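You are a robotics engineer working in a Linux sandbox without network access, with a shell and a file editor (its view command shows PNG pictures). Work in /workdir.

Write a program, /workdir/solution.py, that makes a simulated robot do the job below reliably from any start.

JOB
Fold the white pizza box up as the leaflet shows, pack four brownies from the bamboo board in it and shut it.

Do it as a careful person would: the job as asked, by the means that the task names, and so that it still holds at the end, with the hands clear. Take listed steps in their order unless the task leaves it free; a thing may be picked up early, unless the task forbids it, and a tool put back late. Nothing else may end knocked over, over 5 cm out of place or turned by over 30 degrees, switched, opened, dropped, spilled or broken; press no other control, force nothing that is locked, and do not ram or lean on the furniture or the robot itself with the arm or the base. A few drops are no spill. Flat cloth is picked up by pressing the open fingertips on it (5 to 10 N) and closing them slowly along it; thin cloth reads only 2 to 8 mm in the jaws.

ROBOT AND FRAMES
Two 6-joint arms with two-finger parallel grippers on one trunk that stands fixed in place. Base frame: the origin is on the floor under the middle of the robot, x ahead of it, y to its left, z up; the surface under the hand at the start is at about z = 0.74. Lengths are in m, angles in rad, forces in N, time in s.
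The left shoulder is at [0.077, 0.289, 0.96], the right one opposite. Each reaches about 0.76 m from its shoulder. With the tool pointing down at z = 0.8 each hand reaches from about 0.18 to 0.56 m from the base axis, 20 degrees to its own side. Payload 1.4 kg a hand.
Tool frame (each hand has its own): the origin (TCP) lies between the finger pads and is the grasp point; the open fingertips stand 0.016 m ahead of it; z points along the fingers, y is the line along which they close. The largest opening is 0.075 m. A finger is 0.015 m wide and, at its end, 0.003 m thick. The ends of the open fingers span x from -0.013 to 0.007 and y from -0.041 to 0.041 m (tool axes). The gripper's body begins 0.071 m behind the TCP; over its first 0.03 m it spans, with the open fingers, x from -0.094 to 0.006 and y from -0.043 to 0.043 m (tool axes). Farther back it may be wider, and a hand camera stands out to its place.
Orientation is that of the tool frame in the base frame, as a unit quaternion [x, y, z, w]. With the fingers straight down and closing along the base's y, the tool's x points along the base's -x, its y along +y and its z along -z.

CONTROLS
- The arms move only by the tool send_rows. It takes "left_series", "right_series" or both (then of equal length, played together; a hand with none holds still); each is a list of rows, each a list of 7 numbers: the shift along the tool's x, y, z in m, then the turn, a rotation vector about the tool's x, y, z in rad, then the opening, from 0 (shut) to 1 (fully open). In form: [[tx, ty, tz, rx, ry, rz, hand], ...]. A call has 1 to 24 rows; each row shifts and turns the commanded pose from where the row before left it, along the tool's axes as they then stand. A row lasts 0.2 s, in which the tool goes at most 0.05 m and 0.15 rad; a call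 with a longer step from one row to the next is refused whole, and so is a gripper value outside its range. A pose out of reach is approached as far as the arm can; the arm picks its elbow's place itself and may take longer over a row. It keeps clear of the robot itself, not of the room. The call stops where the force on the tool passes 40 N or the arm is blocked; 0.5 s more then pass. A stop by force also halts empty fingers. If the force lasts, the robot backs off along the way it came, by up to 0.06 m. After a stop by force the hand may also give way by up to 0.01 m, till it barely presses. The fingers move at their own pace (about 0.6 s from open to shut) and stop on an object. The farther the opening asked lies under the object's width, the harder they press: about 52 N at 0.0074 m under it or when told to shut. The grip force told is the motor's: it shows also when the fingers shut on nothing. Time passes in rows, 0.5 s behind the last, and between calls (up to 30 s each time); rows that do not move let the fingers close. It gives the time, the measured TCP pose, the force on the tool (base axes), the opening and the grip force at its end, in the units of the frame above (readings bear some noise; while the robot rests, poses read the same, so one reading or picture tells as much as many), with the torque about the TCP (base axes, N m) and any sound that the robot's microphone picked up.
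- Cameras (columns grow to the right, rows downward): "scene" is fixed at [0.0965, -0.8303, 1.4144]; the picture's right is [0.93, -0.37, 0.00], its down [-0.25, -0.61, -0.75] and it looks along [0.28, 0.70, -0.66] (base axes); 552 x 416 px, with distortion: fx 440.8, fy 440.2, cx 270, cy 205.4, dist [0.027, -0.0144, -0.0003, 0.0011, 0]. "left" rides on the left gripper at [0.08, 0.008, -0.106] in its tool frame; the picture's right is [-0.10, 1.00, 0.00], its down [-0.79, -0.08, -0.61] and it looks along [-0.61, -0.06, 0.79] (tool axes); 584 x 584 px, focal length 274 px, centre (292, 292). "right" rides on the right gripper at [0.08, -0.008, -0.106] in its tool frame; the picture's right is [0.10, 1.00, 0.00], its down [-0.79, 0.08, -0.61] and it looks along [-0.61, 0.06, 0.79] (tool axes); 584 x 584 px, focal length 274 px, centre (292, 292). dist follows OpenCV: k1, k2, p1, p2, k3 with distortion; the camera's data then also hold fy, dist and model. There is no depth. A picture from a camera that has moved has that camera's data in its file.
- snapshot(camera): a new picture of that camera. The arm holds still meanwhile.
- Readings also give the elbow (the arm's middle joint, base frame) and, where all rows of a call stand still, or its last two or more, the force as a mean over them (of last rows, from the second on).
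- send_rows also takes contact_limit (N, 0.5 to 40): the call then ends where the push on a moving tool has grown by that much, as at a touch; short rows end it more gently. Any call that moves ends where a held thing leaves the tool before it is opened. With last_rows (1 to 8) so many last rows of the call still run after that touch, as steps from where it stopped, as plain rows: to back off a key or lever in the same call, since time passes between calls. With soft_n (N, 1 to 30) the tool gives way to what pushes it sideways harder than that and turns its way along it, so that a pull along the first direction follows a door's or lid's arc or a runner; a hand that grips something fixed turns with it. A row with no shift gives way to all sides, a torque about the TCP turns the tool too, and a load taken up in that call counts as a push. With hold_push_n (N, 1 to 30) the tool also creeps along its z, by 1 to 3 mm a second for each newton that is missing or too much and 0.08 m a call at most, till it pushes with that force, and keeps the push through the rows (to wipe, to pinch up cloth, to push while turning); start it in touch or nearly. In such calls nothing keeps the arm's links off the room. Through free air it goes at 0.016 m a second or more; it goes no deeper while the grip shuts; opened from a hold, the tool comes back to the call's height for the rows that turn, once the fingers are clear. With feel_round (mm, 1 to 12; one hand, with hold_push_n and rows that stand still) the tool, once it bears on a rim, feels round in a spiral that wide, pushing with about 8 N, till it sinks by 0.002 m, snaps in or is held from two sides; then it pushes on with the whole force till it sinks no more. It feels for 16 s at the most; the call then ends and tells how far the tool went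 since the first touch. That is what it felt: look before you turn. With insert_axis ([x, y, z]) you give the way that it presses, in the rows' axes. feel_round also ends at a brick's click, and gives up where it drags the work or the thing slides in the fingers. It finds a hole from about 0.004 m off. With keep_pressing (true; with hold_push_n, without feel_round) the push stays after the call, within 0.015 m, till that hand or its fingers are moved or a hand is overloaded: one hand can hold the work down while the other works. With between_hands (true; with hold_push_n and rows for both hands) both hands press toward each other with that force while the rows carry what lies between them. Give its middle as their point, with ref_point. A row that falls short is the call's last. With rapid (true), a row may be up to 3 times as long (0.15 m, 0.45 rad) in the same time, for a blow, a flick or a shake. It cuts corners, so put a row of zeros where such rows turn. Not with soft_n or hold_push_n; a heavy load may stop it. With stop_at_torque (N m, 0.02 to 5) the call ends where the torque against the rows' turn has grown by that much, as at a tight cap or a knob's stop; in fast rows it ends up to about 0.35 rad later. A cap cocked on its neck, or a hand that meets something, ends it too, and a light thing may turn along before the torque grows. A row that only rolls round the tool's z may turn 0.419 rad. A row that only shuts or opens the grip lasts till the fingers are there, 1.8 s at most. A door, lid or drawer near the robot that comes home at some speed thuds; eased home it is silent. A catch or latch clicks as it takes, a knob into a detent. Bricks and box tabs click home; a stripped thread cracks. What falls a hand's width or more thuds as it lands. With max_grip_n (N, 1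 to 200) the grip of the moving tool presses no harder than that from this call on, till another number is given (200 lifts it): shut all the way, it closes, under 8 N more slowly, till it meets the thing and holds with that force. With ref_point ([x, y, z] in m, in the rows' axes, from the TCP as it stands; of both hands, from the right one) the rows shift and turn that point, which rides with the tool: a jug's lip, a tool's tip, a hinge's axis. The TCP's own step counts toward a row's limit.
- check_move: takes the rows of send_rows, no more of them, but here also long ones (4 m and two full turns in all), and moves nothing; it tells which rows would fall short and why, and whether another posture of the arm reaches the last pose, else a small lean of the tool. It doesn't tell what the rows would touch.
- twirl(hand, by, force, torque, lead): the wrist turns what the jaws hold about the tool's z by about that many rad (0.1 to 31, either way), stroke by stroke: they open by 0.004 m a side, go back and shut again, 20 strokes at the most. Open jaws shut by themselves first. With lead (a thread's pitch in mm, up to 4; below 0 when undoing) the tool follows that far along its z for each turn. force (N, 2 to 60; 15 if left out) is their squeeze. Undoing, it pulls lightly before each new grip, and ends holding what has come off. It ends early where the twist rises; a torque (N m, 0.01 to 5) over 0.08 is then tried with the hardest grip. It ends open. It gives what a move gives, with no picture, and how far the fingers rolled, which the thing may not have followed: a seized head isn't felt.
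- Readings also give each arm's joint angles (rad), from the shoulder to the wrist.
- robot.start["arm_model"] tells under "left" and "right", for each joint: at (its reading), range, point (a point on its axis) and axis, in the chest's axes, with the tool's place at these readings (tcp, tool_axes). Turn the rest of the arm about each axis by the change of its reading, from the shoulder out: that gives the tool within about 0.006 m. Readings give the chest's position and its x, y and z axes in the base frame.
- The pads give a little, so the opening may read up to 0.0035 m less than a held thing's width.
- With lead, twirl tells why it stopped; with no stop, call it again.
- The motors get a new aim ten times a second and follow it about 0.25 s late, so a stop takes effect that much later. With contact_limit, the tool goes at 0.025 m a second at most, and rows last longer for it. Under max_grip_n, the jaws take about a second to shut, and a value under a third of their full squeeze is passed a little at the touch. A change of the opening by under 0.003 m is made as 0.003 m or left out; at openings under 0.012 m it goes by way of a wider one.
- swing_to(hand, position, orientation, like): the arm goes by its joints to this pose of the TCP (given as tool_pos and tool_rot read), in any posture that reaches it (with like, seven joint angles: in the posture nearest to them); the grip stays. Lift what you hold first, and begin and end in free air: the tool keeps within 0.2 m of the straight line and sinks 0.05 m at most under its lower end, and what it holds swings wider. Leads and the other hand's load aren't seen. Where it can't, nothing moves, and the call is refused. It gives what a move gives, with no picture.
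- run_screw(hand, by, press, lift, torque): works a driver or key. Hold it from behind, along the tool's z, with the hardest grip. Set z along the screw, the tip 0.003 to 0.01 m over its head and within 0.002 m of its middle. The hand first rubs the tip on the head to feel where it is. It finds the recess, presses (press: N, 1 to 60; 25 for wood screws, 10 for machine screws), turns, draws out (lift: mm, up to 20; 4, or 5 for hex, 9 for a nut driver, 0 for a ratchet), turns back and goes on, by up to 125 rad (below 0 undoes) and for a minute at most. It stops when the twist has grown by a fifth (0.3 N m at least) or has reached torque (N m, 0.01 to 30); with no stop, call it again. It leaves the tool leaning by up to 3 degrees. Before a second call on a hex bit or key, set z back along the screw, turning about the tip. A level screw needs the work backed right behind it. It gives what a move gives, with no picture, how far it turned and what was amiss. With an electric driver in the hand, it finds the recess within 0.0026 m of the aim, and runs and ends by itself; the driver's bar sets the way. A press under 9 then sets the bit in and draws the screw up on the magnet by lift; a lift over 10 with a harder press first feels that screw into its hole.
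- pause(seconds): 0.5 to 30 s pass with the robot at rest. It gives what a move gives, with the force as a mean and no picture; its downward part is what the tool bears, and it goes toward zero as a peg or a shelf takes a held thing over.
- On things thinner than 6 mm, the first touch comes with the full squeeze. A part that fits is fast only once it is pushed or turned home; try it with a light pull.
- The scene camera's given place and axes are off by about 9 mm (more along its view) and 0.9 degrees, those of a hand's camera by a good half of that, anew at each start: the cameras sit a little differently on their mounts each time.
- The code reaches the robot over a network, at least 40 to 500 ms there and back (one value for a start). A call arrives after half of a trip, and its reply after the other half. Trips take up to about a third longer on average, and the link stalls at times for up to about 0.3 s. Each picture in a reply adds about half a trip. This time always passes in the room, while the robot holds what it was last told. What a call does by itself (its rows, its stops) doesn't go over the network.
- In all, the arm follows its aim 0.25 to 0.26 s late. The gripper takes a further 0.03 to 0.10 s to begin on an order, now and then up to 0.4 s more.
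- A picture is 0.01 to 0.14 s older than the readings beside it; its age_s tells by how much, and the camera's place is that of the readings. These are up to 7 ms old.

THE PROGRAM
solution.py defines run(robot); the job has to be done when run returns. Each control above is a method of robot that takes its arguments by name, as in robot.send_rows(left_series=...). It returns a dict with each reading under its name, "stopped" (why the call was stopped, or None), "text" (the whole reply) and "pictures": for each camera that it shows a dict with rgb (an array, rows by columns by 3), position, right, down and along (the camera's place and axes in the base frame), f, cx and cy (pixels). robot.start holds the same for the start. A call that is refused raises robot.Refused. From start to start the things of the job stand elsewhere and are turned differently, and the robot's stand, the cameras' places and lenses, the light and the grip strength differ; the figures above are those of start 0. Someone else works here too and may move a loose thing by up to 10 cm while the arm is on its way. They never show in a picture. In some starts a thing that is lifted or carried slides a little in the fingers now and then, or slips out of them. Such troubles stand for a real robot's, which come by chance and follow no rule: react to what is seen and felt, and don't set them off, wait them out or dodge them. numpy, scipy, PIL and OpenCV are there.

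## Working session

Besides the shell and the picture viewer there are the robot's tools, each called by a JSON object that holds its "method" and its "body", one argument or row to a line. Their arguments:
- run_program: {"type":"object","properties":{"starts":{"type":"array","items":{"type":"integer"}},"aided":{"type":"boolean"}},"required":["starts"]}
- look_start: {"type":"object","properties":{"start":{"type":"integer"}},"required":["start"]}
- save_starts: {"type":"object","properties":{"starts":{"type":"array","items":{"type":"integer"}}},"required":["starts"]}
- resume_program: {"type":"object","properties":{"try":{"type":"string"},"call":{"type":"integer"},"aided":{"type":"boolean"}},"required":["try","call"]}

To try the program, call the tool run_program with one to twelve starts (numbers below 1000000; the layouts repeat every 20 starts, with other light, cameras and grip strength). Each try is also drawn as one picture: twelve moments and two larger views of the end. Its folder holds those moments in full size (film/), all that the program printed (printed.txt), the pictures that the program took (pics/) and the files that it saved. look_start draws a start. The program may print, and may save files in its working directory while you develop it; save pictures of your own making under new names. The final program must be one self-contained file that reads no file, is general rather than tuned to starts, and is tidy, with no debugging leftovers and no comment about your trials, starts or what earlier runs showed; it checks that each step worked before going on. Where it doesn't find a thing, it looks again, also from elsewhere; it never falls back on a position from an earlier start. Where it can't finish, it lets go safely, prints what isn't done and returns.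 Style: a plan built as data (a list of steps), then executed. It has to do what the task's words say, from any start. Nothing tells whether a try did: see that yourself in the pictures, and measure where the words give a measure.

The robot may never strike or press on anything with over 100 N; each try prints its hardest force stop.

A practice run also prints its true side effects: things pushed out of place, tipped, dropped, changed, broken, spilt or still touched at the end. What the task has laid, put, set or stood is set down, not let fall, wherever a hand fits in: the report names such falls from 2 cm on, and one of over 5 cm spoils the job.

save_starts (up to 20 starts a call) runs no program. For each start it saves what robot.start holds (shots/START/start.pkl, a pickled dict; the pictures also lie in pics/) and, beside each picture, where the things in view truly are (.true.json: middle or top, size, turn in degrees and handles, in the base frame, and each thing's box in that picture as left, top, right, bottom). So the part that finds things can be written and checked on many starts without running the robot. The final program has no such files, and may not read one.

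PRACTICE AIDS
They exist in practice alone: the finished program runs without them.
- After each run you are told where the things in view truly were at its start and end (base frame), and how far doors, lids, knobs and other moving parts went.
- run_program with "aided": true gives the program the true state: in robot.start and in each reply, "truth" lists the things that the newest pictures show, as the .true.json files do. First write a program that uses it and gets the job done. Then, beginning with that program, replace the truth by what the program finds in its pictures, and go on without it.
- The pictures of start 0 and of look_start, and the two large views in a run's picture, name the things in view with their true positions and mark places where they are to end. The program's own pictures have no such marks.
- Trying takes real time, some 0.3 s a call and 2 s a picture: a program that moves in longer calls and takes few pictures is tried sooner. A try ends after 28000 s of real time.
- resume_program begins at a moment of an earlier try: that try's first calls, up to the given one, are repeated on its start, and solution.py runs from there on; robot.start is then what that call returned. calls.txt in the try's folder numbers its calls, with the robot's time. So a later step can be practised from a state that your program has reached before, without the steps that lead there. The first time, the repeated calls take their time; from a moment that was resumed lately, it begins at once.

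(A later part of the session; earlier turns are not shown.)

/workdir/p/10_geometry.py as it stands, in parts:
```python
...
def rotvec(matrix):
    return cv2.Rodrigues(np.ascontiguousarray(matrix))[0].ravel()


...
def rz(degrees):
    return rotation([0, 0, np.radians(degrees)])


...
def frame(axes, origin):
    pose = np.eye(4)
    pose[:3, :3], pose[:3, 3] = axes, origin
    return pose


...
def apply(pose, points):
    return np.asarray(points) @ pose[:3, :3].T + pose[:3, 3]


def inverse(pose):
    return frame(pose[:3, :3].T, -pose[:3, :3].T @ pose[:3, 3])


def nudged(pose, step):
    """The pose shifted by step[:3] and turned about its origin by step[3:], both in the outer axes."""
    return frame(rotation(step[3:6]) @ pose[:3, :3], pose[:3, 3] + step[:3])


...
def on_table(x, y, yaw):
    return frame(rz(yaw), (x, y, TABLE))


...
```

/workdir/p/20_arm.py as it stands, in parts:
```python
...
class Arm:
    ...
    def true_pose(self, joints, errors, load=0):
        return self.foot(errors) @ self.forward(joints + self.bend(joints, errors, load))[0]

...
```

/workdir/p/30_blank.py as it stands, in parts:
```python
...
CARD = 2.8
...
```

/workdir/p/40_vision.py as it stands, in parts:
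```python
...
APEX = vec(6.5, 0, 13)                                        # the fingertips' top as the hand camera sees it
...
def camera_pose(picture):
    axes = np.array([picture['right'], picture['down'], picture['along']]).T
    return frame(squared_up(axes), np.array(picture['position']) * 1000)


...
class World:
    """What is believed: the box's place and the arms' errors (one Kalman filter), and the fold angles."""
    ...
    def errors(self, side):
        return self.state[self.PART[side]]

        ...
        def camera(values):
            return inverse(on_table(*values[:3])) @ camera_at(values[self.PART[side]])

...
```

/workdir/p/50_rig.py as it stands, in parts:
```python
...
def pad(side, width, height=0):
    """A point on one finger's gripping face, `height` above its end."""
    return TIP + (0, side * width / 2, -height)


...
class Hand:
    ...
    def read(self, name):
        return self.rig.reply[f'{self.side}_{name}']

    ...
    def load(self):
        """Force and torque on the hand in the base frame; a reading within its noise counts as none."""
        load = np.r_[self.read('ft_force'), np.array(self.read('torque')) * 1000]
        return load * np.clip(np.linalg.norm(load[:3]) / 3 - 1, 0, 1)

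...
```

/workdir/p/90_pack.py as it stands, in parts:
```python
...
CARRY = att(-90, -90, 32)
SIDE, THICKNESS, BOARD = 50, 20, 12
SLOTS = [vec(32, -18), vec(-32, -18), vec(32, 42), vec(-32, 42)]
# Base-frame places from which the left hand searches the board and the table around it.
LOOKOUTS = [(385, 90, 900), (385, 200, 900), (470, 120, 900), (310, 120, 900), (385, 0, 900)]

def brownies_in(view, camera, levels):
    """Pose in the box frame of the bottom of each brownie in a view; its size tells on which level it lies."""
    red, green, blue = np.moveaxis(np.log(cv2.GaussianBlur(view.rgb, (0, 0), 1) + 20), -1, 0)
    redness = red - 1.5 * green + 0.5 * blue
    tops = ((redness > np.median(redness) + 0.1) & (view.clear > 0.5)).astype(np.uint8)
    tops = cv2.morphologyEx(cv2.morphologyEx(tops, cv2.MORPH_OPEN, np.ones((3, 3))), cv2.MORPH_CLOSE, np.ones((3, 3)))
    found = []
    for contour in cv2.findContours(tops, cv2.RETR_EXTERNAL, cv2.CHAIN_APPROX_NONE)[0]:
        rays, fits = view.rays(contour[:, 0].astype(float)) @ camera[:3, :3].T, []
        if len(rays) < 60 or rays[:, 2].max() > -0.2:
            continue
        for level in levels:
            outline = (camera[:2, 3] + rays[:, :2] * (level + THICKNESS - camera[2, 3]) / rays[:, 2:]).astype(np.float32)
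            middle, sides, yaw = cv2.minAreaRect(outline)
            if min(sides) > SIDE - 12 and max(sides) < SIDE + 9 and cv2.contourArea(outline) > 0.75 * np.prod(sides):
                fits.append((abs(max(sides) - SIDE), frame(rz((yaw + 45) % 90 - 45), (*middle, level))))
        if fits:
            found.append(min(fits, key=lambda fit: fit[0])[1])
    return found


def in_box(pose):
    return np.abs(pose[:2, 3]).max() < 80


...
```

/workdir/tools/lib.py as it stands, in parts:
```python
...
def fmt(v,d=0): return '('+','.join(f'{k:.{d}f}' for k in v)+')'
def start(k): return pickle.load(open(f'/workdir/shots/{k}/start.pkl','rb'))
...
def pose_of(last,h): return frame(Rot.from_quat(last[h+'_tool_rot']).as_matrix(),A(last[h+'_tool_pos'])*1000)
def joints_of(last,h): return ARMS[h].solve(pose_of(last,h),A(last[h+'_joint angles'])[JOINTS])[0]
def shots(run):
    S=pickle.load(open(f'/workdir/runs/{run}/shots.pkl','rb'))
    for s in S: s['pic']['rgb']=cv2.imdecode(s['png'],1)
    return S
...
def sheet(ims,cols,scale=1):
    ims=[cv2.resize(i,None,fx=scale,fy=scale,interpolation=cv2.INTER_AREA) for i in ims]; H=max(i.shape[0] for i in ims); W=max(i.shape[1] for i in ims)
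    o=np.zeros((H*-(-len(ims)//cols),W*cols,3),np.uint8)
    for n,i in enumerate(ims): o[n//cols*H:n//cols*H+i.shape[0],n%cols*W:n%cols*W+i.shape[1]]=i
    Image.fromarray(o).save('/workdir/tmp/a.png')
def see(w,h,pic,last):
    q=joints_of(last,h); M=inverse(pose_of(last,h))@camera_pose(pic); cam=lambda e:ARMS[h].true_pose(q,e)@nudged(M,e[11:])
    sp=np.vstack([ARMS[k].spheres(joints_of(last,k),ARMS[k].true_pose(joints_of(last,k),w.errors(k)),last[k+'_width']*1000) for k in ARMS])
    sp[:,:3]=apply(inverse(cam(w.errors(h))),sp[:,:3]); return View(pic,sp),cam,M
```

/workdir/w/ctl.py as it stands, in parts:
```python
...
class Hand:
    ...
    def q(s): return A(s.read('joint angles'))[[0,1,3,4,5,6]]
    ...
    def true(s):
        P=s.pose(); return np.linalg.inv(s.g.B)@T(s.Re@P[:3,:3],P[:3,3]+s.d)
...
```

{"method": "resume_program", "body": {
  "try": "064_start4",
  "call": 605,
  "aided": true
}}

```text
start 4: the program ran to its end; ended at 1135 s after 47 calls; force stops 0; side effects: none; picture: runs/066_start4/film.png
truly, at the start (base frame, m): white pizza box middle [0.401, -0.18, 0.741], turned -170.0 degrees; brownie middle [0.341, 0.088, 0.762], turned -93.0 degrees; white pizza box inside top [0.401, -0.182, 0.743], turned -170.0 degrees; brownie middle [0.427, 0.086, 0.762], turned -88.0 degrees; brownie middle [0.343, 0.173, 0.762], turned -86.0 degrees; brownie middle [0.428, 0.172, 0.762], turned -95.0 degrees; bamboo board middle [0.385, 0.13, 0.746], turned -90.0 degrees; white pizza box right side middle [0.292, -0.2, 0.741], turned to 0.0 degrees (shut 90.0, open 0.0); white pizza box front wall middle [0.38, -0.066, 0.741], turned to -0.0 degrees (shut 90.0, open 0.0); white pizza box right front ear middle [0.271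, -0.085, 0.741], turned to -0.0 degrees (shut 90.0, open 0.0); white pizza box wall top middle [0.376, -0.039, 0.741], turned to -0.0 degrees (shut 90.0, open 0.0); white pizza box back wall middle [0.422, -0.294, 0.741], turned to -0.0 degrees (shut 90.0, open 0.0); white pizza box inner wall middle [0.371, -0.013, 0.741], turned to 0.0 degrees (shut 90.0, open 0.0); white pizza box right back ear middle [0.313, -0.313, 0.741], turned to 0.0 degrees (shut 90.0, open 0.0); white pizza box left side middle [0.51, -0.161, 0.741], turned to 0.0 degrees (shut 90.0, open 0.0); white pizza box left front ear middle [0.489, -0.045, 0.741], turned to -0.0 degrees (shut 90.0, open 0.0)
truly, at the end (base frame, m): white pizza box middle [0.37, -0.146, 0.741], turned 180.0 degrees; brownie middle [0.401, -0.171, 0.753], turned -90.0 degrees; white pizza box inside top [0.37, -0.148, 0.743], turned 180.0 degrees; brownie middle [0.343, 0.173, 0.762], turned -86.0 degrees; brownie middle [0.428, 0.172, 0.762], turned -95.0 degrees; brownie middle [0.341, 0.088, 0.762], turned -93.0 degrees; bamboo board middle [0.385, 0.13, 0.746], turned -90.0 degrees; white pizza box lid flap middle [0.368, -0.437, 0.863], turned to 53.6 degrees (shut 90.0, open 0.0); white pizza box right lid wing middle [0.284, -0.351, 0.822], turned to 84.4 degrees (shut 90.0, open 0.0); white pizza box lid middle [0.368, -0.357, 0.804], turned to -0.5 degrees (shut 90.0, open 0.0); white pizza box left lid wing middle [0.452, -0.352, 0.822], turned to 85.0 degrees (shut 90.0, open 0.0); white pizza box wall top middle [0.371, -0.058, 0.79], turned to 75.9 degrees (shut 90.0, open 0.0); white pizza box front wall middle [0.371, -0.055, 0.766], turned to 89.6 degrees (shut 90.0, open 0.0); white pizza box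 right back ear middle [0.309, -0.234, 0.766], turned to 90.9 degrees (shut 90.0, open 0.0); white pizza box inner wall middle [0.371, -0.062, 0.767], turned to 103.0 degrees (shut 90.0, open 0.0); white pizza box back wall middle [0.369, -0.259, 0.753], turned to 27.9 degrees (shut 90.0, open 0.0)
truly, parts that move: white pizza box right side turns from 90 (shut) to 0 (open) degrees: 0 at the start, 0 to 88.7 on the way, 88.6 at the end; white pizza box front wall turns from 90 (shut) to 0 (open) degrees: -0 at the start, -0 to 90.3 on the way, 89.6 at the end; white pizza box right front ear turns from 90 (shut) to 0 (open) degrees: -0 at the start, -0 to 89.9 on the way, 89.6 at the end; white pizza box wall top turns from 90 (shut) to 0 (open) degrees: -0 at the start, -0 to 79.3 on the way, 75.9 at the end; white pizza box back wall turns from 90 (shut) to 0 (open) degrees: -0 at the start, -0 to 27.9 on the way, 27.9 at the end; white pizza box inner wall turns from 90 (shut) to 0 (open) degrees: 0 at the start, 0 to 103 on the way, 103 at the end; white pizza box right back ear turns from 90 (shut) to 0 (open) degrees: 0 at the start, 0 to 90.9 on the way, 90.9 at the end; white pizza box left side turns from 90 (shut) to 0 (open) degrees: 0 at the start, 0 to 88.7 on the way, 88.6 at the end
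```

```bash
cd /workdir; ./lg 066; ls runs/066_start4 runs/066_start4/pics | head -40
```

```text
== raise_lid @1 t1068
4 look L 116/127 s0 d(1,0,0) | F=88 N=88 Ff=90 Nf=90 Fb=88 Nb=91 fr=90 rim=79 in=100 Fw=85 Nw=84 flap=54 box=(356,-160)2
5 hold_fron L(-31,86,16) e(-1,-3,1) F(0,0,1) w34 g0
6 grip:hold_fron L(-31,86,15) e(-1,-2,0) F(0,-1,0) w9 g24 | in=101 box=(357,-165)1
7 drag L(-35,83,31) e(-1,-3,0) F(2,-2,1) w9 g24 | box=(368,-148)0
9 raise_lid L(-32,93,15) e(-2,1,-1) r(1,0,0) F(1,-2,0) w9 g24 | in=102 lid=-1 box=(368,-141)0t14
10 raise_lid R(-1,-284,35) e(-1,-1,0) F(2,-2,-1) w0 g13
11 raise_lid L(-31,87,14) e(-1,-1,-1) F(0,3,5) w9 g24 | F=89 lid=8 box=(370,-146)0t1
12 raise_lid R(0,-83,195) e(0,-3,-2) F(1,-2,0) w0 g13 | N=89 rim=78 lid=11
13 raise_lid R(0,-278,71) e(0,0,1) F(-1,2,2) w0 g13 | lid=0 box=(370,-146)0
14 raise_lid R(1,-366,119) e(1,-41,59) r(-21,-1,18) F(-1,1,0) w0 g13 | in=103
16 grip:release_f L(-31,87,14) e(-1,-2,-1) F(1,-1,0) w28 g0 | Fb=89 rim=76
17 release_f L(-30,87,88) e(0,-2,-2) F(0,0,-1) w28 g0
20 look L 129/153 s0 d(0,0,0) rim~80/76 in~100/103 bk~33/28 lid~4/-0 | bk=28
== pack 1 @20 t1108
22 look L 124/140 s0 d(0,-2,0)
30 pick_up L(55,235,16) e(-1,-2,-23) F(-1,0,2) w62 g0
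31 grip:pick_up L(55,235,16) e(-1,-2,-24) F(0,0,1) w47 g2
32 set_down L(55,233,28) e(-1,-2,-1) F(-1,0,-1) w47 g2
33 set_down L(27,-18,68) e(-5,3,-3) r(1,1,0) F(-4,5,-1) w47 g2
35 set_down L(31,-22,7) e(-1,-1,-26) F(0,0,0) w47 g2
36 grip:set_down L(32,-23,7) e(0,-2,-26) F(-2,1,0) w54 g0
37 set_down L(36,2,84) e(4,-5,-1) r(-1,-1,0) F(4,-4,0) w54 g0
39 look L 130/142 s1 d(3,-2,0)
SETBACK the brownie was lost from sight
== end @46 t1135
 
runs/066_start4:
calls.txt
data.pkl
film
film.png
log.txt
pics
printed.txt
shots.pkl
solution.py
states.pkl

runs/066_start4/pics:
664_right.json
664_right.png
668_left.json
668_left.png
684_left.json
684_left.png
686_left.json
686_left.png
687_left.json
687_left.png
689_left.json
689_left.png
691_left.json
691_left.png
704_left.json
704_left.png
705_left.json
705_left.png
707_left.json
707_left.png
709_left.json
709_left.png
711_left.json
711_left.png
712_scene.json
712_scene.png
```

```bash
cd /workdir; cat > tmp/v.py <<'E'
exec(open('tools/lib.py').read())
r=sys.argv[1]; ims=[np.array(Image.open(glob.glob(f'runs/{r}*/pics/{n}*.png')[0]).convert('RGB')) for n in sys.argv[2].split(',')]
sheet(ims,int(sys.argv[3]) if len(sys.argv)>3 else 3,float(sys.argv[4]) if len(sys.argv)>4 else 0.7)
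E
python3 tmp/v.py 066 687,689,691,707,709,711 3 0.7
```

```text
(no output)
```

View /workdir/tmp/a.png

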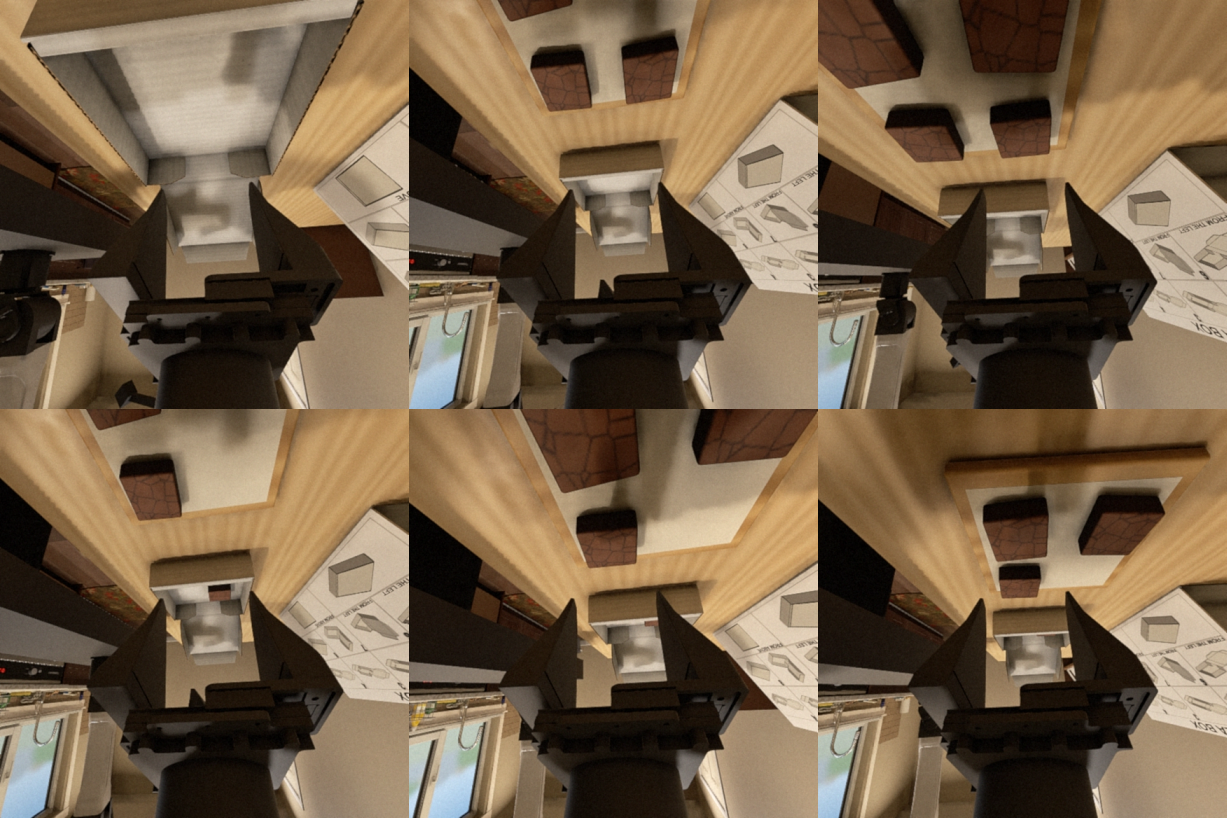

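```bash
cd /workdir; cat > tmp/v2.py <<'E'
exec(open('tools/lib.py').read())
S=shots('066_start4'); ims=[]
for s in S[-7:]:
    rgb=cv2.GaussianBlur(s['pic']['rgb'].astype(np.float32),(0,0),1.2)
    red, green, blue = np.moveaxis(np.log(rgb + 20), -1, 0)
    redness = red - 1.5 * green + 0.5 * blue
    print(s['n'],np.median(redness))
    im=np.clip((redness-np.median(redness))*500+100,0,255).astype(np.uint8); im=np.dstack([im]*3); im[redness>np.median(redness)+0.1,2]=0; ims.append(im)
sheet(ims[1:],3,0.7)
E
python3 tmp/v2.py
```

```text
25 0.038464308
27 0.043894768
39 0.03904271
40 0.039028525
42 0.037411094
44 0.0444088
46 0.046172023
```

View /workdir/tmp/a.png

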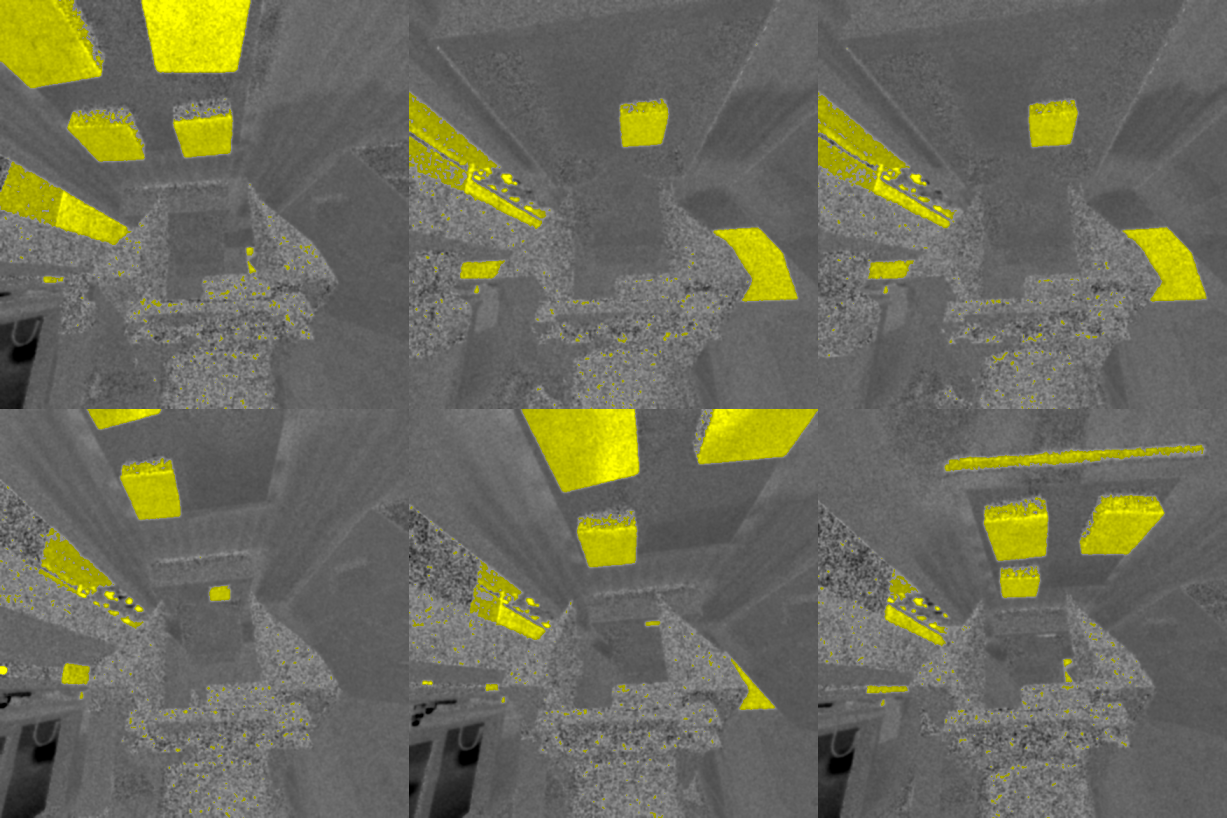

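```bash
cd /workdir; ls shots | tr '\n' ' '; cat > tmp/v3.py <<'E'
exec(open('tools/lib.py').read())
ims=[]
for k in sorted(map(int,os.listdir('shots')))[:24]:
    p=start(k)['pictures']['left']; c=camera_pose(p); q=apply(inverse(c),(385,125,760)); x,y=(p['f']*q[:2]/q[2]+292).astype(int)
    im=np.pad(p['rgb'],((100,100),(100,100),(0,0)))[y+100-80:y+100+80,x+100-100:x+100+100]; ims.append(im)
sheet(ims,6,1)
E
python3 tmp/v3.py
```

```text
0 1 10 11 12 13 14 15 16 17 18 19 2 3 4 5 6 7 8 9 
```

View /workdir/tmp/a.png

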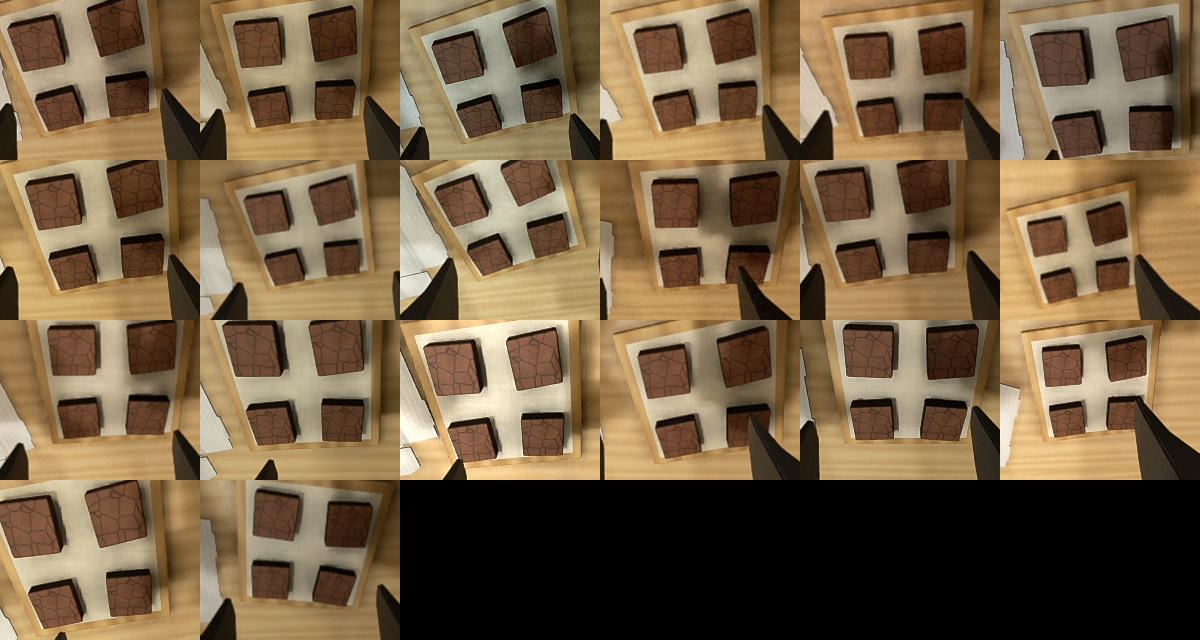

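```bash
cd /workdir; python3 - <<'E'
s=open('p/90_pack.py').read()
a=s.index('def brownies_in'); b=s.index('def in_box')
s=s[:a]+'''def brownie_tops(view):
    """Mask of what is reddish brown, without the much darker side faces."""
    red, green, blue = np.moveaxis(cv2.GaussianBlur(view.rgb, (0, 0), 1.3), -1, 0)
    redness = np.log(red + 20) - 1.5 * np.log(green + 20) + 0.5 * np.log(blue + 20)
    square = np.ones((5, 5))
    brown = cv2.morphologyEx((redness > np.median(redness) + 0.09).astype(np.uint8), cv2.MORPH_OPEN, square)
    nearby = cv2.dilate(cv2.medianBlur(red * brown, 5), np.ones((41, 41)))
    tops = cv2.morphologyEx(brown * (red > 0.45 * nearby) * (view.clear > 0.5), cv2.MORPH_CLOSE, np.ones((3, 3)))
    return cv2.morphologyEx(tops, cv2.MORPH_OPEN, square)


def brownies_in(view, camera, levels):
    """Pose in the box frame of the bottom of each brownie in a view; its size tells on which level it lies."""
    eye, found = camera[:3, 3], []
    for contour in cv2.findContours(brownie_tops(view), cv2.RETR_EXTERNAL, cv2.CHAIN_APPROX_NONE)[0]:
        rays, fits = view.rays(contour[:, 0].astype(float)) @ camera[:3, :3].T, []
        if len(rays) < 60 or rays[:, 2].max() > -0.2:
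            continue
        for level in levels:
            outline = (eye[:2] + rays[:, :2] * (level + THICKNESS - eye[2]) / rays[:, 2:]).astype(np.float32)
            middle, sides, yaw = cv2.minAreaRect(outline)
            if min(sides) > SIDE - 14 and max(sides) < SIDE + 25 and cv2.contourArea(outline) > 0.7 * np.prod(sides):
                axes = rz(yaw)[:2, :2]
                away = np.clip((middle - eye[:2]) @ axes / SIDE, -1, 1)         # the far edges are the sure ones
                middle = middle + axes @ (away * (np.array(sides) - SIDE + 1) / 2)
                fits.append((abs(sides[np.abs(away).argmin()] - SIDE), frame(rz((yaw + 45) % 90 - 45), (*middle, level))))
        if fits:
            found.append(min(fits, key=lambda fit: fit[0])[1])
    return found


'''+s[b:]
open('p/90_pack.py','w').write(s)
E
cat > tmp/v2.py <<'E'
exec(open('tools/lib.py').read())
import base64
run=sys.argv[1]; S=shots(run); ims=[]
St=pickle.load(open(f'runs/{run}/states.pkl','rb')); st=pickle.loads(base64.b64decode(St[max(k for k in St if k!='n')]))
w=World(); w.state=A(st['state'])
for s in S:
    if not s['step'].startswith('pack'): continue
    if 'after' in s: w.state[:3]=s['after']; continue
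    h=s['cam']; q=joints_of(s['last'],h); M=inverse(pose_of(s['last'],h))@camera_pose(s['pic'])
    e=w.errors(h); cam=ARMS[h].true_pose(q,e)@nudged(frame(np.eye(3),APEX),e[11:])@frame(np.eye(3),-APEX)@M
    view=see(w,h,s['pic'],s['last'])[0]; cam=inverse(w.box)@cam
    lv=[CARD] if cam[1,3]<200 else [BOARD,0]
    f=brownies_in(view,cam,lv); T=[t for t in s['truth'] if t['name']=='brownie']; B=s['box']; Tb=on_table(B['centre'][0]*1000,B['centre'][1]*1000+0,B['yaw']-180)
    print(s['n'],fmt(cam[:3,3]),'found',[fmt(np.r_[p[:3,3],np.degrees(rotvec(p[:3,:3])[2])]) for p in f],'true',[fmt(np.r_[apply(inverse(Tb),A(t['centre'])*1000)[:2],(t['yaw']-B['yaw']+45)%90-45]) for t in T])
    im=s['pic']['rgb'].copy(); im[brownie_tops(view)>0,2]=200; ims.append(im)
sheet(ims[-int(sys.argv[2]):],3,0.6)
E
python3 tmp/v2.py 066_start4 6
```

```text
23 (7,149,173) found [] true ['(-29,234,-3)', '(57,232,2)']
25 (21,370,211) found ['(-31,235,12,-3)', '(56,223,0,2)'] true ['(-29,234,-3)', '(57,232,2)', '(-27,319,4)']
27 (57,374,147) found ['(-41,220,0,-2)', '(56,235,12,2)', '(-29,320,12,5)'] true ['(-29,234,-3)', '(57,232,2)', '(-27,319,4)', '(58,318,-5)']
40 (5,149,170) found ['(28,-20,3,-0)'] true ['(31,-25,0)', '(-29,234,-3)']
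42 (20,371,211) found ['(27,-30,0,-0)', '(-34,237,12,-3)'] true ['(31,-25,0)', '(-27,319,4)', '(-29,234,-3)']
44 (-17,375,147) found ['(-37,221,0,-3)', '(-33,321,12,4)'] true ['(31,-25,0)', '(-27,319,4)', '(58,318,-5)', '(-29,234,-3)']
46 (-34,451,147) found ['(-34,214,0,-3)', '(-33,322,12,4)', '(62,307,0,-5)'] true ['(31,-25,0)', '(-27,319,4)', '(58,318,-5)', '(-29,234,-3)']
```

View /workdir/tmp/a.png

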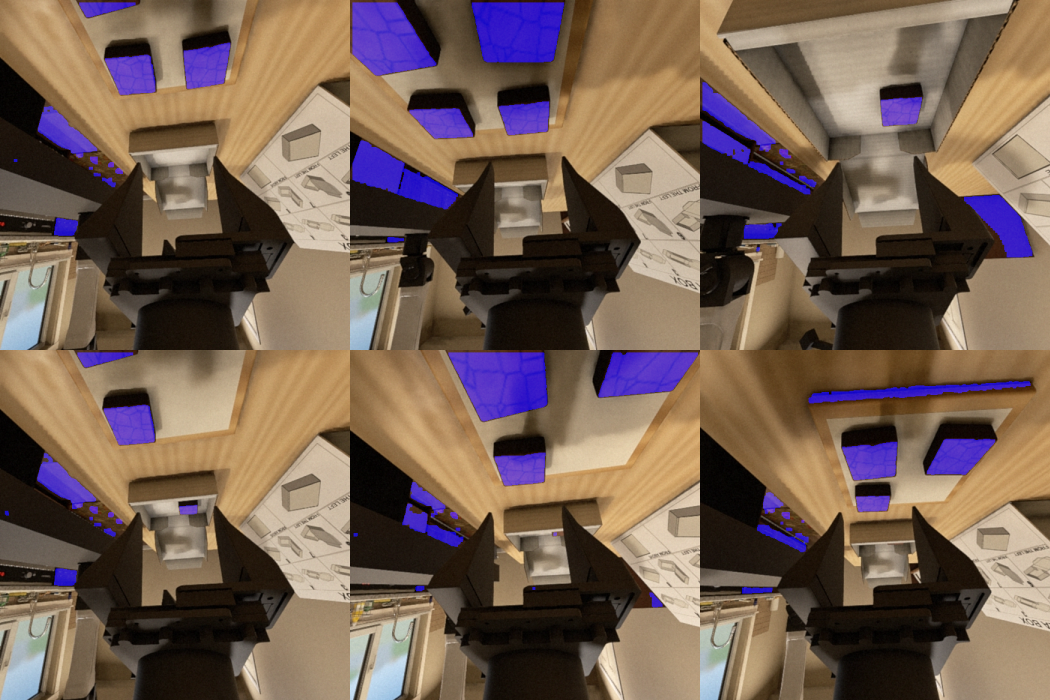

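```bash
cd /workdir; sed -e 's/^    f=brownies_in/    mar=cv2.minAreaRect; cv2.minAreaRect=lambda o:(lambda r:(print("    ",fmt(r[0]),fmt(r[1],1),round(r[2])) if 35<min(r[1])<60 else 0,r)[1])(mar(o)); brownies_in(view,cam,lv[:1]); cv2.minAreaRect=mar\n    f=brownies_in/' tmp/v2.py > tmp/v4.py; python3 tmp/v4.py 066_start4 6 | cut -c1-60; python3 - <<'E'
import json
print([t for t in json.load(open('/workdir/shots/4/pics/000_left.true.json')) if 'brownie' in str(t)][:1] if 1 else 0)
E
```

```text
     (-249,-64) (123.4,47.1) 60
     (-182,-21) (130.1,45.9) 87
23 (7,149,173) found [] true ['(-29,234,-3)', '(57,232,2)']
     (-230,-115) (92.1,35.3) 79
     (-31,235) (47.8,49.2) 87
     (53,233) (48.0,48.1) 2
25 (21,370,211) found ['(-31,235,12,-3)', '(56,223,0,2)'] tr
     (-30,236) (47.2,47.9) 88
     (56,234) (47.6,46.6) 2
     (-28,314) (48.6,36.4) 5
27 (57,374,147) found ['(-41,220,0,-2)', '(56,235,12,2)', '(
     (-249,-184) (367.6,56.3) 89
     (29,-21) (48.7,48.3) 90
     (-182,-18) (132.9,42.8) 88
40 (5,149,170) found ['(28,-20,3,-0)'] true ['(31,-25,0)', '
     (27,-2) (51.9,43.8) 90
     (-34,236) (47.5,49.9) 87
42 (20,371,211) found ['(27,-30,0,-0)', '(-34,237,12,-3)'] t
     (-34,237) (46.8,47.4) 87
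     (-32,316) (48.8,38.5) 4
44 (-17,375,147) found ['(-37,221,0,-3)', '(-33,321,12,4)'] 
     (-34,238) (46.5,46.1) 87
     (-33,322) (47.8,47.3) 4
     (51,322) (46.9,48.0) 85
46 (-34,451,147) found ['(-34,214,0,-3)', '(-33,322,12,4)', 
[]
```

```bash
cd /workdir; python3 - <<'E'
s=open('p/90_pack.py').read()
s=s.replace("SIDE, THICKNESS, BOARD = 50, 20, 12\n","SIDE, THICKNESS, BOARD = 50, 20, 12\nTOP = 46.8                  # how wide a brownie's top shows\n")
a=s.index("            if min(sides) > SIDE - 14"); b=s.index("        if fits:")
s=s[:a]+'''            if min(sides) > TOP - 11 and max(sides) < TOP + 25 and cv2.contourArea(outline) > 0.7 * np.prod(sides):
                axes = rz(yaw)[:2, :2]
                away = np.clip((middle - eye[:2]) @ axes / SIDE, -1, 1)         # the far edges are the sure ones
                middle = middle + axes @ (away * (np.array(sides) - TOP) / 2)
                fits.append((abs(sides[np.abs(away).argmin()] - TOP), frame(rz((yaw + 45) % 90 - 45), (*middle, level))))
'''+s[b:]
open('p/90_pack.py','w').write(s)
E
python3 tmp/v2.py 066_start4 6 | cut -c1-110; grep '^==' runs/066_start4/log.txt; ./b "*FROM('pack 2')" 066_4:end
```

```text
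23 (7,149,173) found [] true ['(-29,234,-3)', '(57,232,2)']
25 (21,370,211) found ['(-32,234,12,-3)', '(54,232,12,2)'] true ['(-29,234,-3)', '(57,232,2)', '(-27,319,4)']
27 (57,374,147) found ['(-30,236,12,-2)', '(56,234,12,2)', '(-30,319,12,5)'] true ['(-29,234,-3)', '(57,232,2)
40 (5,149,170) found ['(29,-22,3,-0)'] true ['(31,-25,0)', '(-29,234,-3)']
42 (20,371,211) found ['(27,-31,0,-0)', '(-35,236,12,-3)'] true ['(31,-25,0)', '(-27,319,4)', '(-29,234,-3)']
44 (-17,375,147) found ['(-34,237,12,-3)', '(-33,320,12,4)'] true ['(31,-25,0)', '(-27,319,4)', '(58,318,-5)',
46 (-34,451,147) found ['(-34,238,12,-3)', '(-33,321,12,4)', '(52,322,12,-5)'] true ['(31,-25,0)', '(-27,319,4
== raise_lid @1 t1068
== pack 1 @20 t1108
== end @46 t1135
resume 066_start4 651
```

{"method": "resume_program", "body": {
  "try": "066_start4",
  "call": 651,
  "aided": true
}}

```text
start 4: the program ran to its end; ended at 1266 s after 119 calls; force stops 0; side effects: none; picture: runs/067_start4/film.png
truly, at the start (base frame, m): white pizza box middle [0.401, -0.18, 0.741], turned -170.0 degrees; brownie middle [0.341, 0.088, 0.762], turned -93.0 degrees; white pizza box inside top [0.401, -0.182, 0.743], turned -170.0 degrees; brownie middle [0.427, 0.086, 0.762], turned -88.0 degrees; brownie middle [0.343, 0.173, 0.762], turned -86.0 degrees; brownie middle [0.428, 0.172, 0.762], turned -95.0 degrees; bamboo board middle [0.385, 0.13, 0.746], turned -90.0 degrees; white pizza box right side middle [0.292, -0.2, 0.741], turned to 0.0 degrees (shut 90.0, open 0.0); white pizza box front wall middle [0.38, -0.066, 0.741], turned to -0.0 degrees (shut 90.0, open 0.0); white pizza box right front ear middle [0.271, -0.085, 0.741], turned to -0.0 degrees (shut 90.0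, open 0.0); white pizza box wall top middle [0.376, -0.039, 0.741], turned to -0.0 degrees (shut 90.0, open 0.0); white pizza box back wall middle [0.422, -0.294, 0.741], turned to -0.0 degrees (shut 90.0, open 0.0); white pizza box inner wall middle [0.371, -0.013, 0.741], turned to 0.0 degrees (shut 90.0, open 0.0); white pizza box right back ear middle [0.313, -0.313, 0.741], turned to 0.0 degrees (shut 90.0, open 0.0); white pizza box left side middle [0.51, -0.161, 0.741], turned to 0.0 degrees (shut 90.0, open 0.0); white pizza box left front ear middle [0.489, -0.045, 0.741], turned to -0.0 degrees (shut 90.0, open 0.0)
truly, at the end (base frame, m): white pizza box middle [0.371, -0.143, 0.741], turned 179.0 degrees; brownie middle [0.402, -0.168, 0.753], turned -91.0 degrees; white pizza box inside top [0.371, -0.145, 0.743], turned 179.0 degrees; brownie middle [0.339, -0.161, 0.753], turned -91.0 degrees; brownie middle [0.404, -0.102, 0.753], turned -91.0 degrees; brownie middle [0.34, -0.104, 0.753], turned -91.0 degrees; white pizza box lid middle [0.369, -0.266, 0.865], turned to 40.5 degrees (shut 90.0, open 0.0); white pizza box wall top middle [0.372, -0.055, 0.79], turned to 75.9 degrees (shut 90.0, open 0.0); white pizza box lid flap middle [0.369, -0.254, 0.966], turned to 39.6 degrees (shut 90.0, open 0.0); white pizza box left lid wing middle [0.453, -0.248, 0.868], turned to 85.4 degrees (shut 90.0, open 0.0); white pizza box inner wall middle [0.372, -0.058, 0.767], turned to 103.0 degrees (shut 90.0, open 0.0); white pizza box right lid wing middle [0.286, -0.246, 0.868], turned to 84.5 degrees (shut 90.0, open 0.0); white pizza box front wall middle [0.372, -0.051, 0.766], turned to 89.6 degrees (shut 90.0, open 0.0); white pizza box back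 wall middle [0.369, -0.25, 0.76], turned to 49.4 degrees (shut 90.0, open 0.0); white pizza box right back ear middle [0.31, -0.23, 0.766], turned to 90.0 degrees (shut 90.0, open 0.0); white pizza box left side middle [0.458, -0.144, 0.766], turned to 88.5 degrees (shut 90.0, open 0.0)
truly, parts that move: white pizza box right side turns from 90 (shut) to 0 (open) degrees: 0 at the start, 0 to 88.7 on the way, 88.6 at the end; white pizza box front wall turns from 90 (shut) to 0 (open) degrees: -0 at the start, -0 to 90.6 on the way, 89.6 at the end; white pizza box right front ear turns from 90 (shut) to 0 (open) degrees: -0 at the start, -0 to -0 on the way, -0 at the end; white pizza box wall top turns from 90 (shut) to 0 (open) degrees: -0 at the start, -0 to 79.3 on the way, 75.9 at the end; white pizza box back wall turns from 90 (shut) to 0 (open) degrees: -0 at the start, -0 to 90.5 on the way, 49.4 at the end; white pizza box inner wall turns from 90 (shut) to 0 (open) degrees: 0 at the start, 0 to 103 on the way, 103 at the end; white pizza box right back ear turns from 90 (shut) to 0 (open) degrees: 0 at the start, 0 to 90.9 on the way, 90 at the end; white pizza box left side turns from 90 (shut) to 0 (open) degrees: 0 at the start, 0 to 88.7 on the way, 88.5 at the end
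```

```bash
cd /workdir; ./lg 067
```

```text
== pack 2 @1 t1136
3 look L 120/135 s0 d(-2,2,0) | F=89 N=89 Ff=90 Nf=90 Fb=89 Nb=91 fr=90 rim=76 in=103 bk=28 Fw=85 Nw=84 flap=54 box=(370,-146)0
10 pick_up L(-32,230,18) e(0,-2,-23) F(0,0,1) w62 g0
11 grip:pick_up L(-32,230,17) e(0,-2,-24) F(1,-1,0) w45 g6
12 set_down L(-33,230,28) e(-2,-1,-1) F(0,1,-2) w44 g4
13 set_down L(-35,-20,68) e(-3,1,-3) r(1,0,0) F(-3,4,0) w44 g4
16 set_down L(-32,-21,8) e(-1,-2,-25) F(0,0,1) w44 g4
17 grip:set_down L(-32,-21,7) e(-1,-2,-26) F(1,-1,0) w52 g0
18 set_down L(-32,5,84) e(0,-2,-1) F(0,-1,-1) w52 g0
20 look L 133/140 s0 d(-1,-1,0)
== pack 3 @21 t1158
23 look L 134/139 s0 d(-1,0,0)
33 pick_up L(56,316,17) e(0,-3,-23) F(-1,1,1) w62 g0
34 grip:pick_up L(56,316,16) e(0,-2,-24) F(0,0,2) w44 g5
35 set_down L(55,314,28) e(-1,-2,-1) F(2,0,-1) w44 g4
36 set_down L(31,38,71) e(-1,-1,0) F(-2,2,0) w44 g4
39 set_down L(34,39,7) e(0,-1,-26) F(-1,-1,0) w44 g4
40 grip:set_down L(33,39,5) e(-1,-1,-28) F(1,0,0) w52 g0
41 set_down L(32,65,83) e(0,-2,-2) F(2,-2,1) w52 g0 | N=88
43 look L 127/138 s0 d(2,1,0)
== pack 4 @44 t1181
46 look L 128/139 s0 d(0,0,0)
56 pick_up L(-31,319,17) e(-1,-1,-24) F(0,-1,0) w62 g0
57 grip:pick_up L(-30,318,17) e(-1,-2,-24) F(1,0,0) w44 g4
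58 set_down L(-32,316,28) e(-2,-1,-1) F(0,0,-2) w44 g4
59 set_down L(-33,38,71) e(-1,-1,0) F(-3,3,0) w44 g4
61 set_down L(-33,37,7) e(-1,-2,-25) F(-1,0,4) w44 g4
62 grip:set_down L(-33,37,7) e(-1,-2,-26) F(0,0,1) w52 g0
63 set_down L(-34,65,82) e(-2,-2,-3) F(1,-1,0) w52 g0
65 look L 130/140 s1 d(-4,1,0)
== shut @66 t1203
68 look L 130/144 s0 d(4,-2,0) Fw~81/85
69 hold_rim L(-1,85,54) e(-1,-2,0) F(1,0,-1) w0 g40
70 hold_rim L(-3,82,56) e(-3,-5,3) r(-1,0,-1) F(-3,4,26) w0 g40 | N=89 fr=91
72 swing_lid R(-1,-274,63) e(-1,-1,1) F(-2,2,1) w0 g12
73 swing_lid R(0,-262,86) e(0,-2,-1) F(0,-2,0) w0 g13 | bk=31
74 swing_lid R(0,-67,158) e(0,-1,1) F(2,-2,0) w0 g13 | bk=90 lid=14 box=(370,-147)0
 
76 swing_lid R(0,-66,121) e(0,0,1) F(-1,0,2) w30 g0 | Fb=90 lid=21
 
78 swing_lid R(-1,-62,102) e(-1,2,4) r(1,0,0) F(-2,0,3) w64 g0 | lid=31
 
80 swing_lid R(-1,-53,89) e(-1,2,2) r(1,0,0) F(-1,0,3) w64 g1 | lid=45
 
82 swing_lid R(-2,-47,78) e(-2,2,2) r(1,1,0) F(-3,1,4) w64 g1 | lid=58 Fw=86 Nw=86
 
84 tuck_flap L(-1,90,58) e(-1,-2,-2) F(1,-1,-1) w0 g40 | fr=90
85 tuck_flap L(-1,123,133) e(-1,-2,-2) F(0,0,-2) w0 g40 | F=88 lid=59
86 look L 105/142 s0 d(-2,-1,0) fr~103/90
87 tuck_flap L(-1,77,134) e(-1,-2,0) F(0,0,0) w0 g41
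88 tuck_flap L(-1,81,120) e(-1,-2,-1) F(0,0,0) w0 g41 | lid=63 flap=55 box=(370,-146)0
88 tuck_flap R(1,-93,31) e(1,0,-1) F(1,0,0) w64 g0
 
90 tuck_flap L(-1,83,108) e(-2,-3,-1) F(1,0,0) w0 g40 | lid=67 Fw=87 Nw=87 flap=60
90 tuck_flap R(-1,-93,31) e(0,0,-1) F(0,1,1) w64 g0
 
92 tuck_flap L(-1,83,99) e(-3,-3,0) F(1,2,3) w0 g41 | bk=89 lid=70 flap=64
92 tuck_flap R(0,-92,32) e(0,2,-1) r(1,0,0) F(1,-1,-1) w64 g0
 
94 tuck_flap L(-1,81,96) e(-4,-3,0) F(-1,2,0) w0 g41 | bk=88 lid=72 flap=68 box=(371,-146)-1
94 tuck_flap R(0,-93,33) e(0,2,0) r(1,0,0) F(0,-1,-1) w64 g0
 
96 tuck_flap L(-1,78,95) e(-4,-3,1) r(0,1,0) F(0,3,3) w0 g41 | bk=87 lid=73 flap=76
96 tuck_flap R(0,-93,33) e(1,3,0) r(1,0,0) F(-1,-2,1) w64 g1
 
98 tuck_flap L(-2,74,95) e(-6,-3,1) r(0,1,-1) F(-2,5,2) w0 g40 | Fb=89 Nb=89 bk=85 lid=74 flap=88
98 tuck_flap R(0,-94,32) e(1,2,1) r(1,0,0) F(0,-3,2) w64 g1
 
100 tuck_flap L(2,67,98) e(-4,-6,3) r(-1,0,-1) F(0,3,0) w0 g41 | bk=84 lid=69 Fw=86 Nw=86 flap=103 box=(371,-145)-1
100 tuck_flap R(0,-93,32) e(1,3,1) r(1,0,0) F(-1,-4,-1) w64 g2
 
102 tuck_flap L(1,69,93) e(-3,-7,4) r(-1,0,-1) F(1,2,0) w0 g41
102 tuck_flap R(1,-93,32) e(1,3,1) r(1,0,0) F(0,-4,1) w64 g2
 
104 tuck_flap L(1,71,87) e(-3,-8,5) r(-1,0,0) F(0,3,1) w0 g40 | bk=85 lid=67 flap=95 box=(371,-144)-1
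104 tuck_flap R(0,-92,33) e(1,5,2) r(1,0,0) F(2,-3,1) w64 g1
 
106 tuck_flap L(1,73,77) e(-1,-10,6) r(-1,0,0) F(0,0,1) w0 g40 | bk=86 lid=64 flap=57 box=(371,-143)-1
106 tuck_flap R(0,-90,34) e(1,8,3) r(2,0,0) F(0,0,1) w64 g0
 bk=87
108 tuck_flap L(0,78,66) e(-2,-9,6) r(-2,0,-1) F(-1,0,1) w0 g40 | lid=63
108 tuck_flap R(0,-91,33) e(1,10,4) r(3,0,-1) F(-1,1,2) w64 g1
 
110 tuck_flap L(0,99,77) e(0,-2,-3) F(2,0,-1) w0 g40 | lid=64
110 tuck_flap R(0,-91,33) e(0,2,1) r(1,0,0) F(0,-1,1) w64 g0
 
112 press_lid L(-5,76,91) e(-5,11,-9) r(3,1,0) F(-4,5,-1) w0 g41 | Fb=90 Nb=90 bk=89 lid=59 flap=95
113 press_lid L(-1,79,41) e(-1,9,-12) r(3,-1,0) F(1,0,2) w0 g41 | Fb=89 Nb=89 bk=84 lid=71 Fw=87 flap=82
 
115 press_lid L(-1,83,114) e(-1,3,-6) r(2,0,0) F(-1,1,-3) w0 g41 | Fb=90 Nb=90 bk=90 lid=54 Fw=86 flap=18
116 press_lid R(-1,-101,38) e(-1,-8,6) r(1,0,0) F(-2,1,1) w64 g0 | bk=84 lid=58 flap=40
117 press_lid R(-1,-172,109) e(-1,-79,77) F(-1,1,0) w64 g0 | bk=49 lid=40 Fw=85 Nw=84
 
== end @118 t1266
 
```

```bash
cd /workdir; grep -l "lid=9[0-9]\|lid=8[6-9]" runs/*/log.txt runs/*/printed.txt 2>/dev/null | head; f=$(grep -l "lid=9[0-9]\|lid=8[6-9]" runs/*/log.txt runs/*/printed.txt 2>/dev/null | tail -1); tail -25 $f | cut -c1-200
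```

```text
runs/051_start0/log.txt
runs/052_start0/log.txt
runs/053_start0/log.txt
[16] tuck L(-1,78,83) e(-3,6,-2) F(-1,8,5) w0 g0 | lid=80 flap=84 box=(392,-158,1)4t0
[16] tuck R(1,-94,32) e(-0,-10,-8) F(1,-6,2) w64 g1 | 
    
[19] tuck L(-2,78,74) e(-4,5,-4) F(-3,7,2) w0 g0 | lid=82 flap=92 box=(392,-159,1)4t0
[19] tuck R(-3,-94,32) e(-3,-10,-8) F(2,-7,0) w64 g2 | 
[20] tuck L(-1,80,68) e(-5,5,-4) F(-1,6,3) w0 g0 | lid=83 flap=94 box=(394,-158,1)4t0
[20] tuck R(-0,-94,31) e(-3,-11,-8) F(-2,-5,-1) w64 g2 | 
[21] tuck L(1,80,62) e(-4,4,-4) F(-1,6,2) w0 g0 | bk=87 lid=85 box=(395,-159,1)4t0
[21] tuck R(0,-94,32) e(-2,-11,-9) F(-1,-5,-1) w64 g2 | 
[22] tuck L(1,81,55) e(-3,4,-4) F(2,5,3) w0 g0 | lid=87 flap=93 box=(395,-158,1)4t0
[22] tuck R(0,-94,32) e(-2,-11,-9) F(0,-5,-0) w64 g2 | 
    
dict_values([array([ 2.711,  3.275, -3.871]), array([2.769, 3.542, 5.195])])
[26] off L(-1,102,67) e(-1,-3,-1) F(2,-1,-1) w0 g0 | flap=90 box=(395,-157,1)5t0
[26] off R(-2,-96,31) e(-2,-2,-1) F(-1,1,-0) w64 g0 | 
    
== press_lid @28
[30] down L(-2,72,47) e(-1,-8,8) F(-2,-0,5) w0 g0 | N=90 Nb=92 bk=89 lid=93 Nw=88 flap=87 box=(395,-156,1)5t0
    F=90
[32] press L(-4,70,43) e(0,-24,26) F(-1,2,21) w0 g0 | Nb=90 bk=88 lid=95 flap=85
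    
[34] off L(-1,79,120) e(-0,-1,-0) F(3,-3,-1) w0 g0 | box=(395,-156,2)5t0
    
    
[42] end 
```

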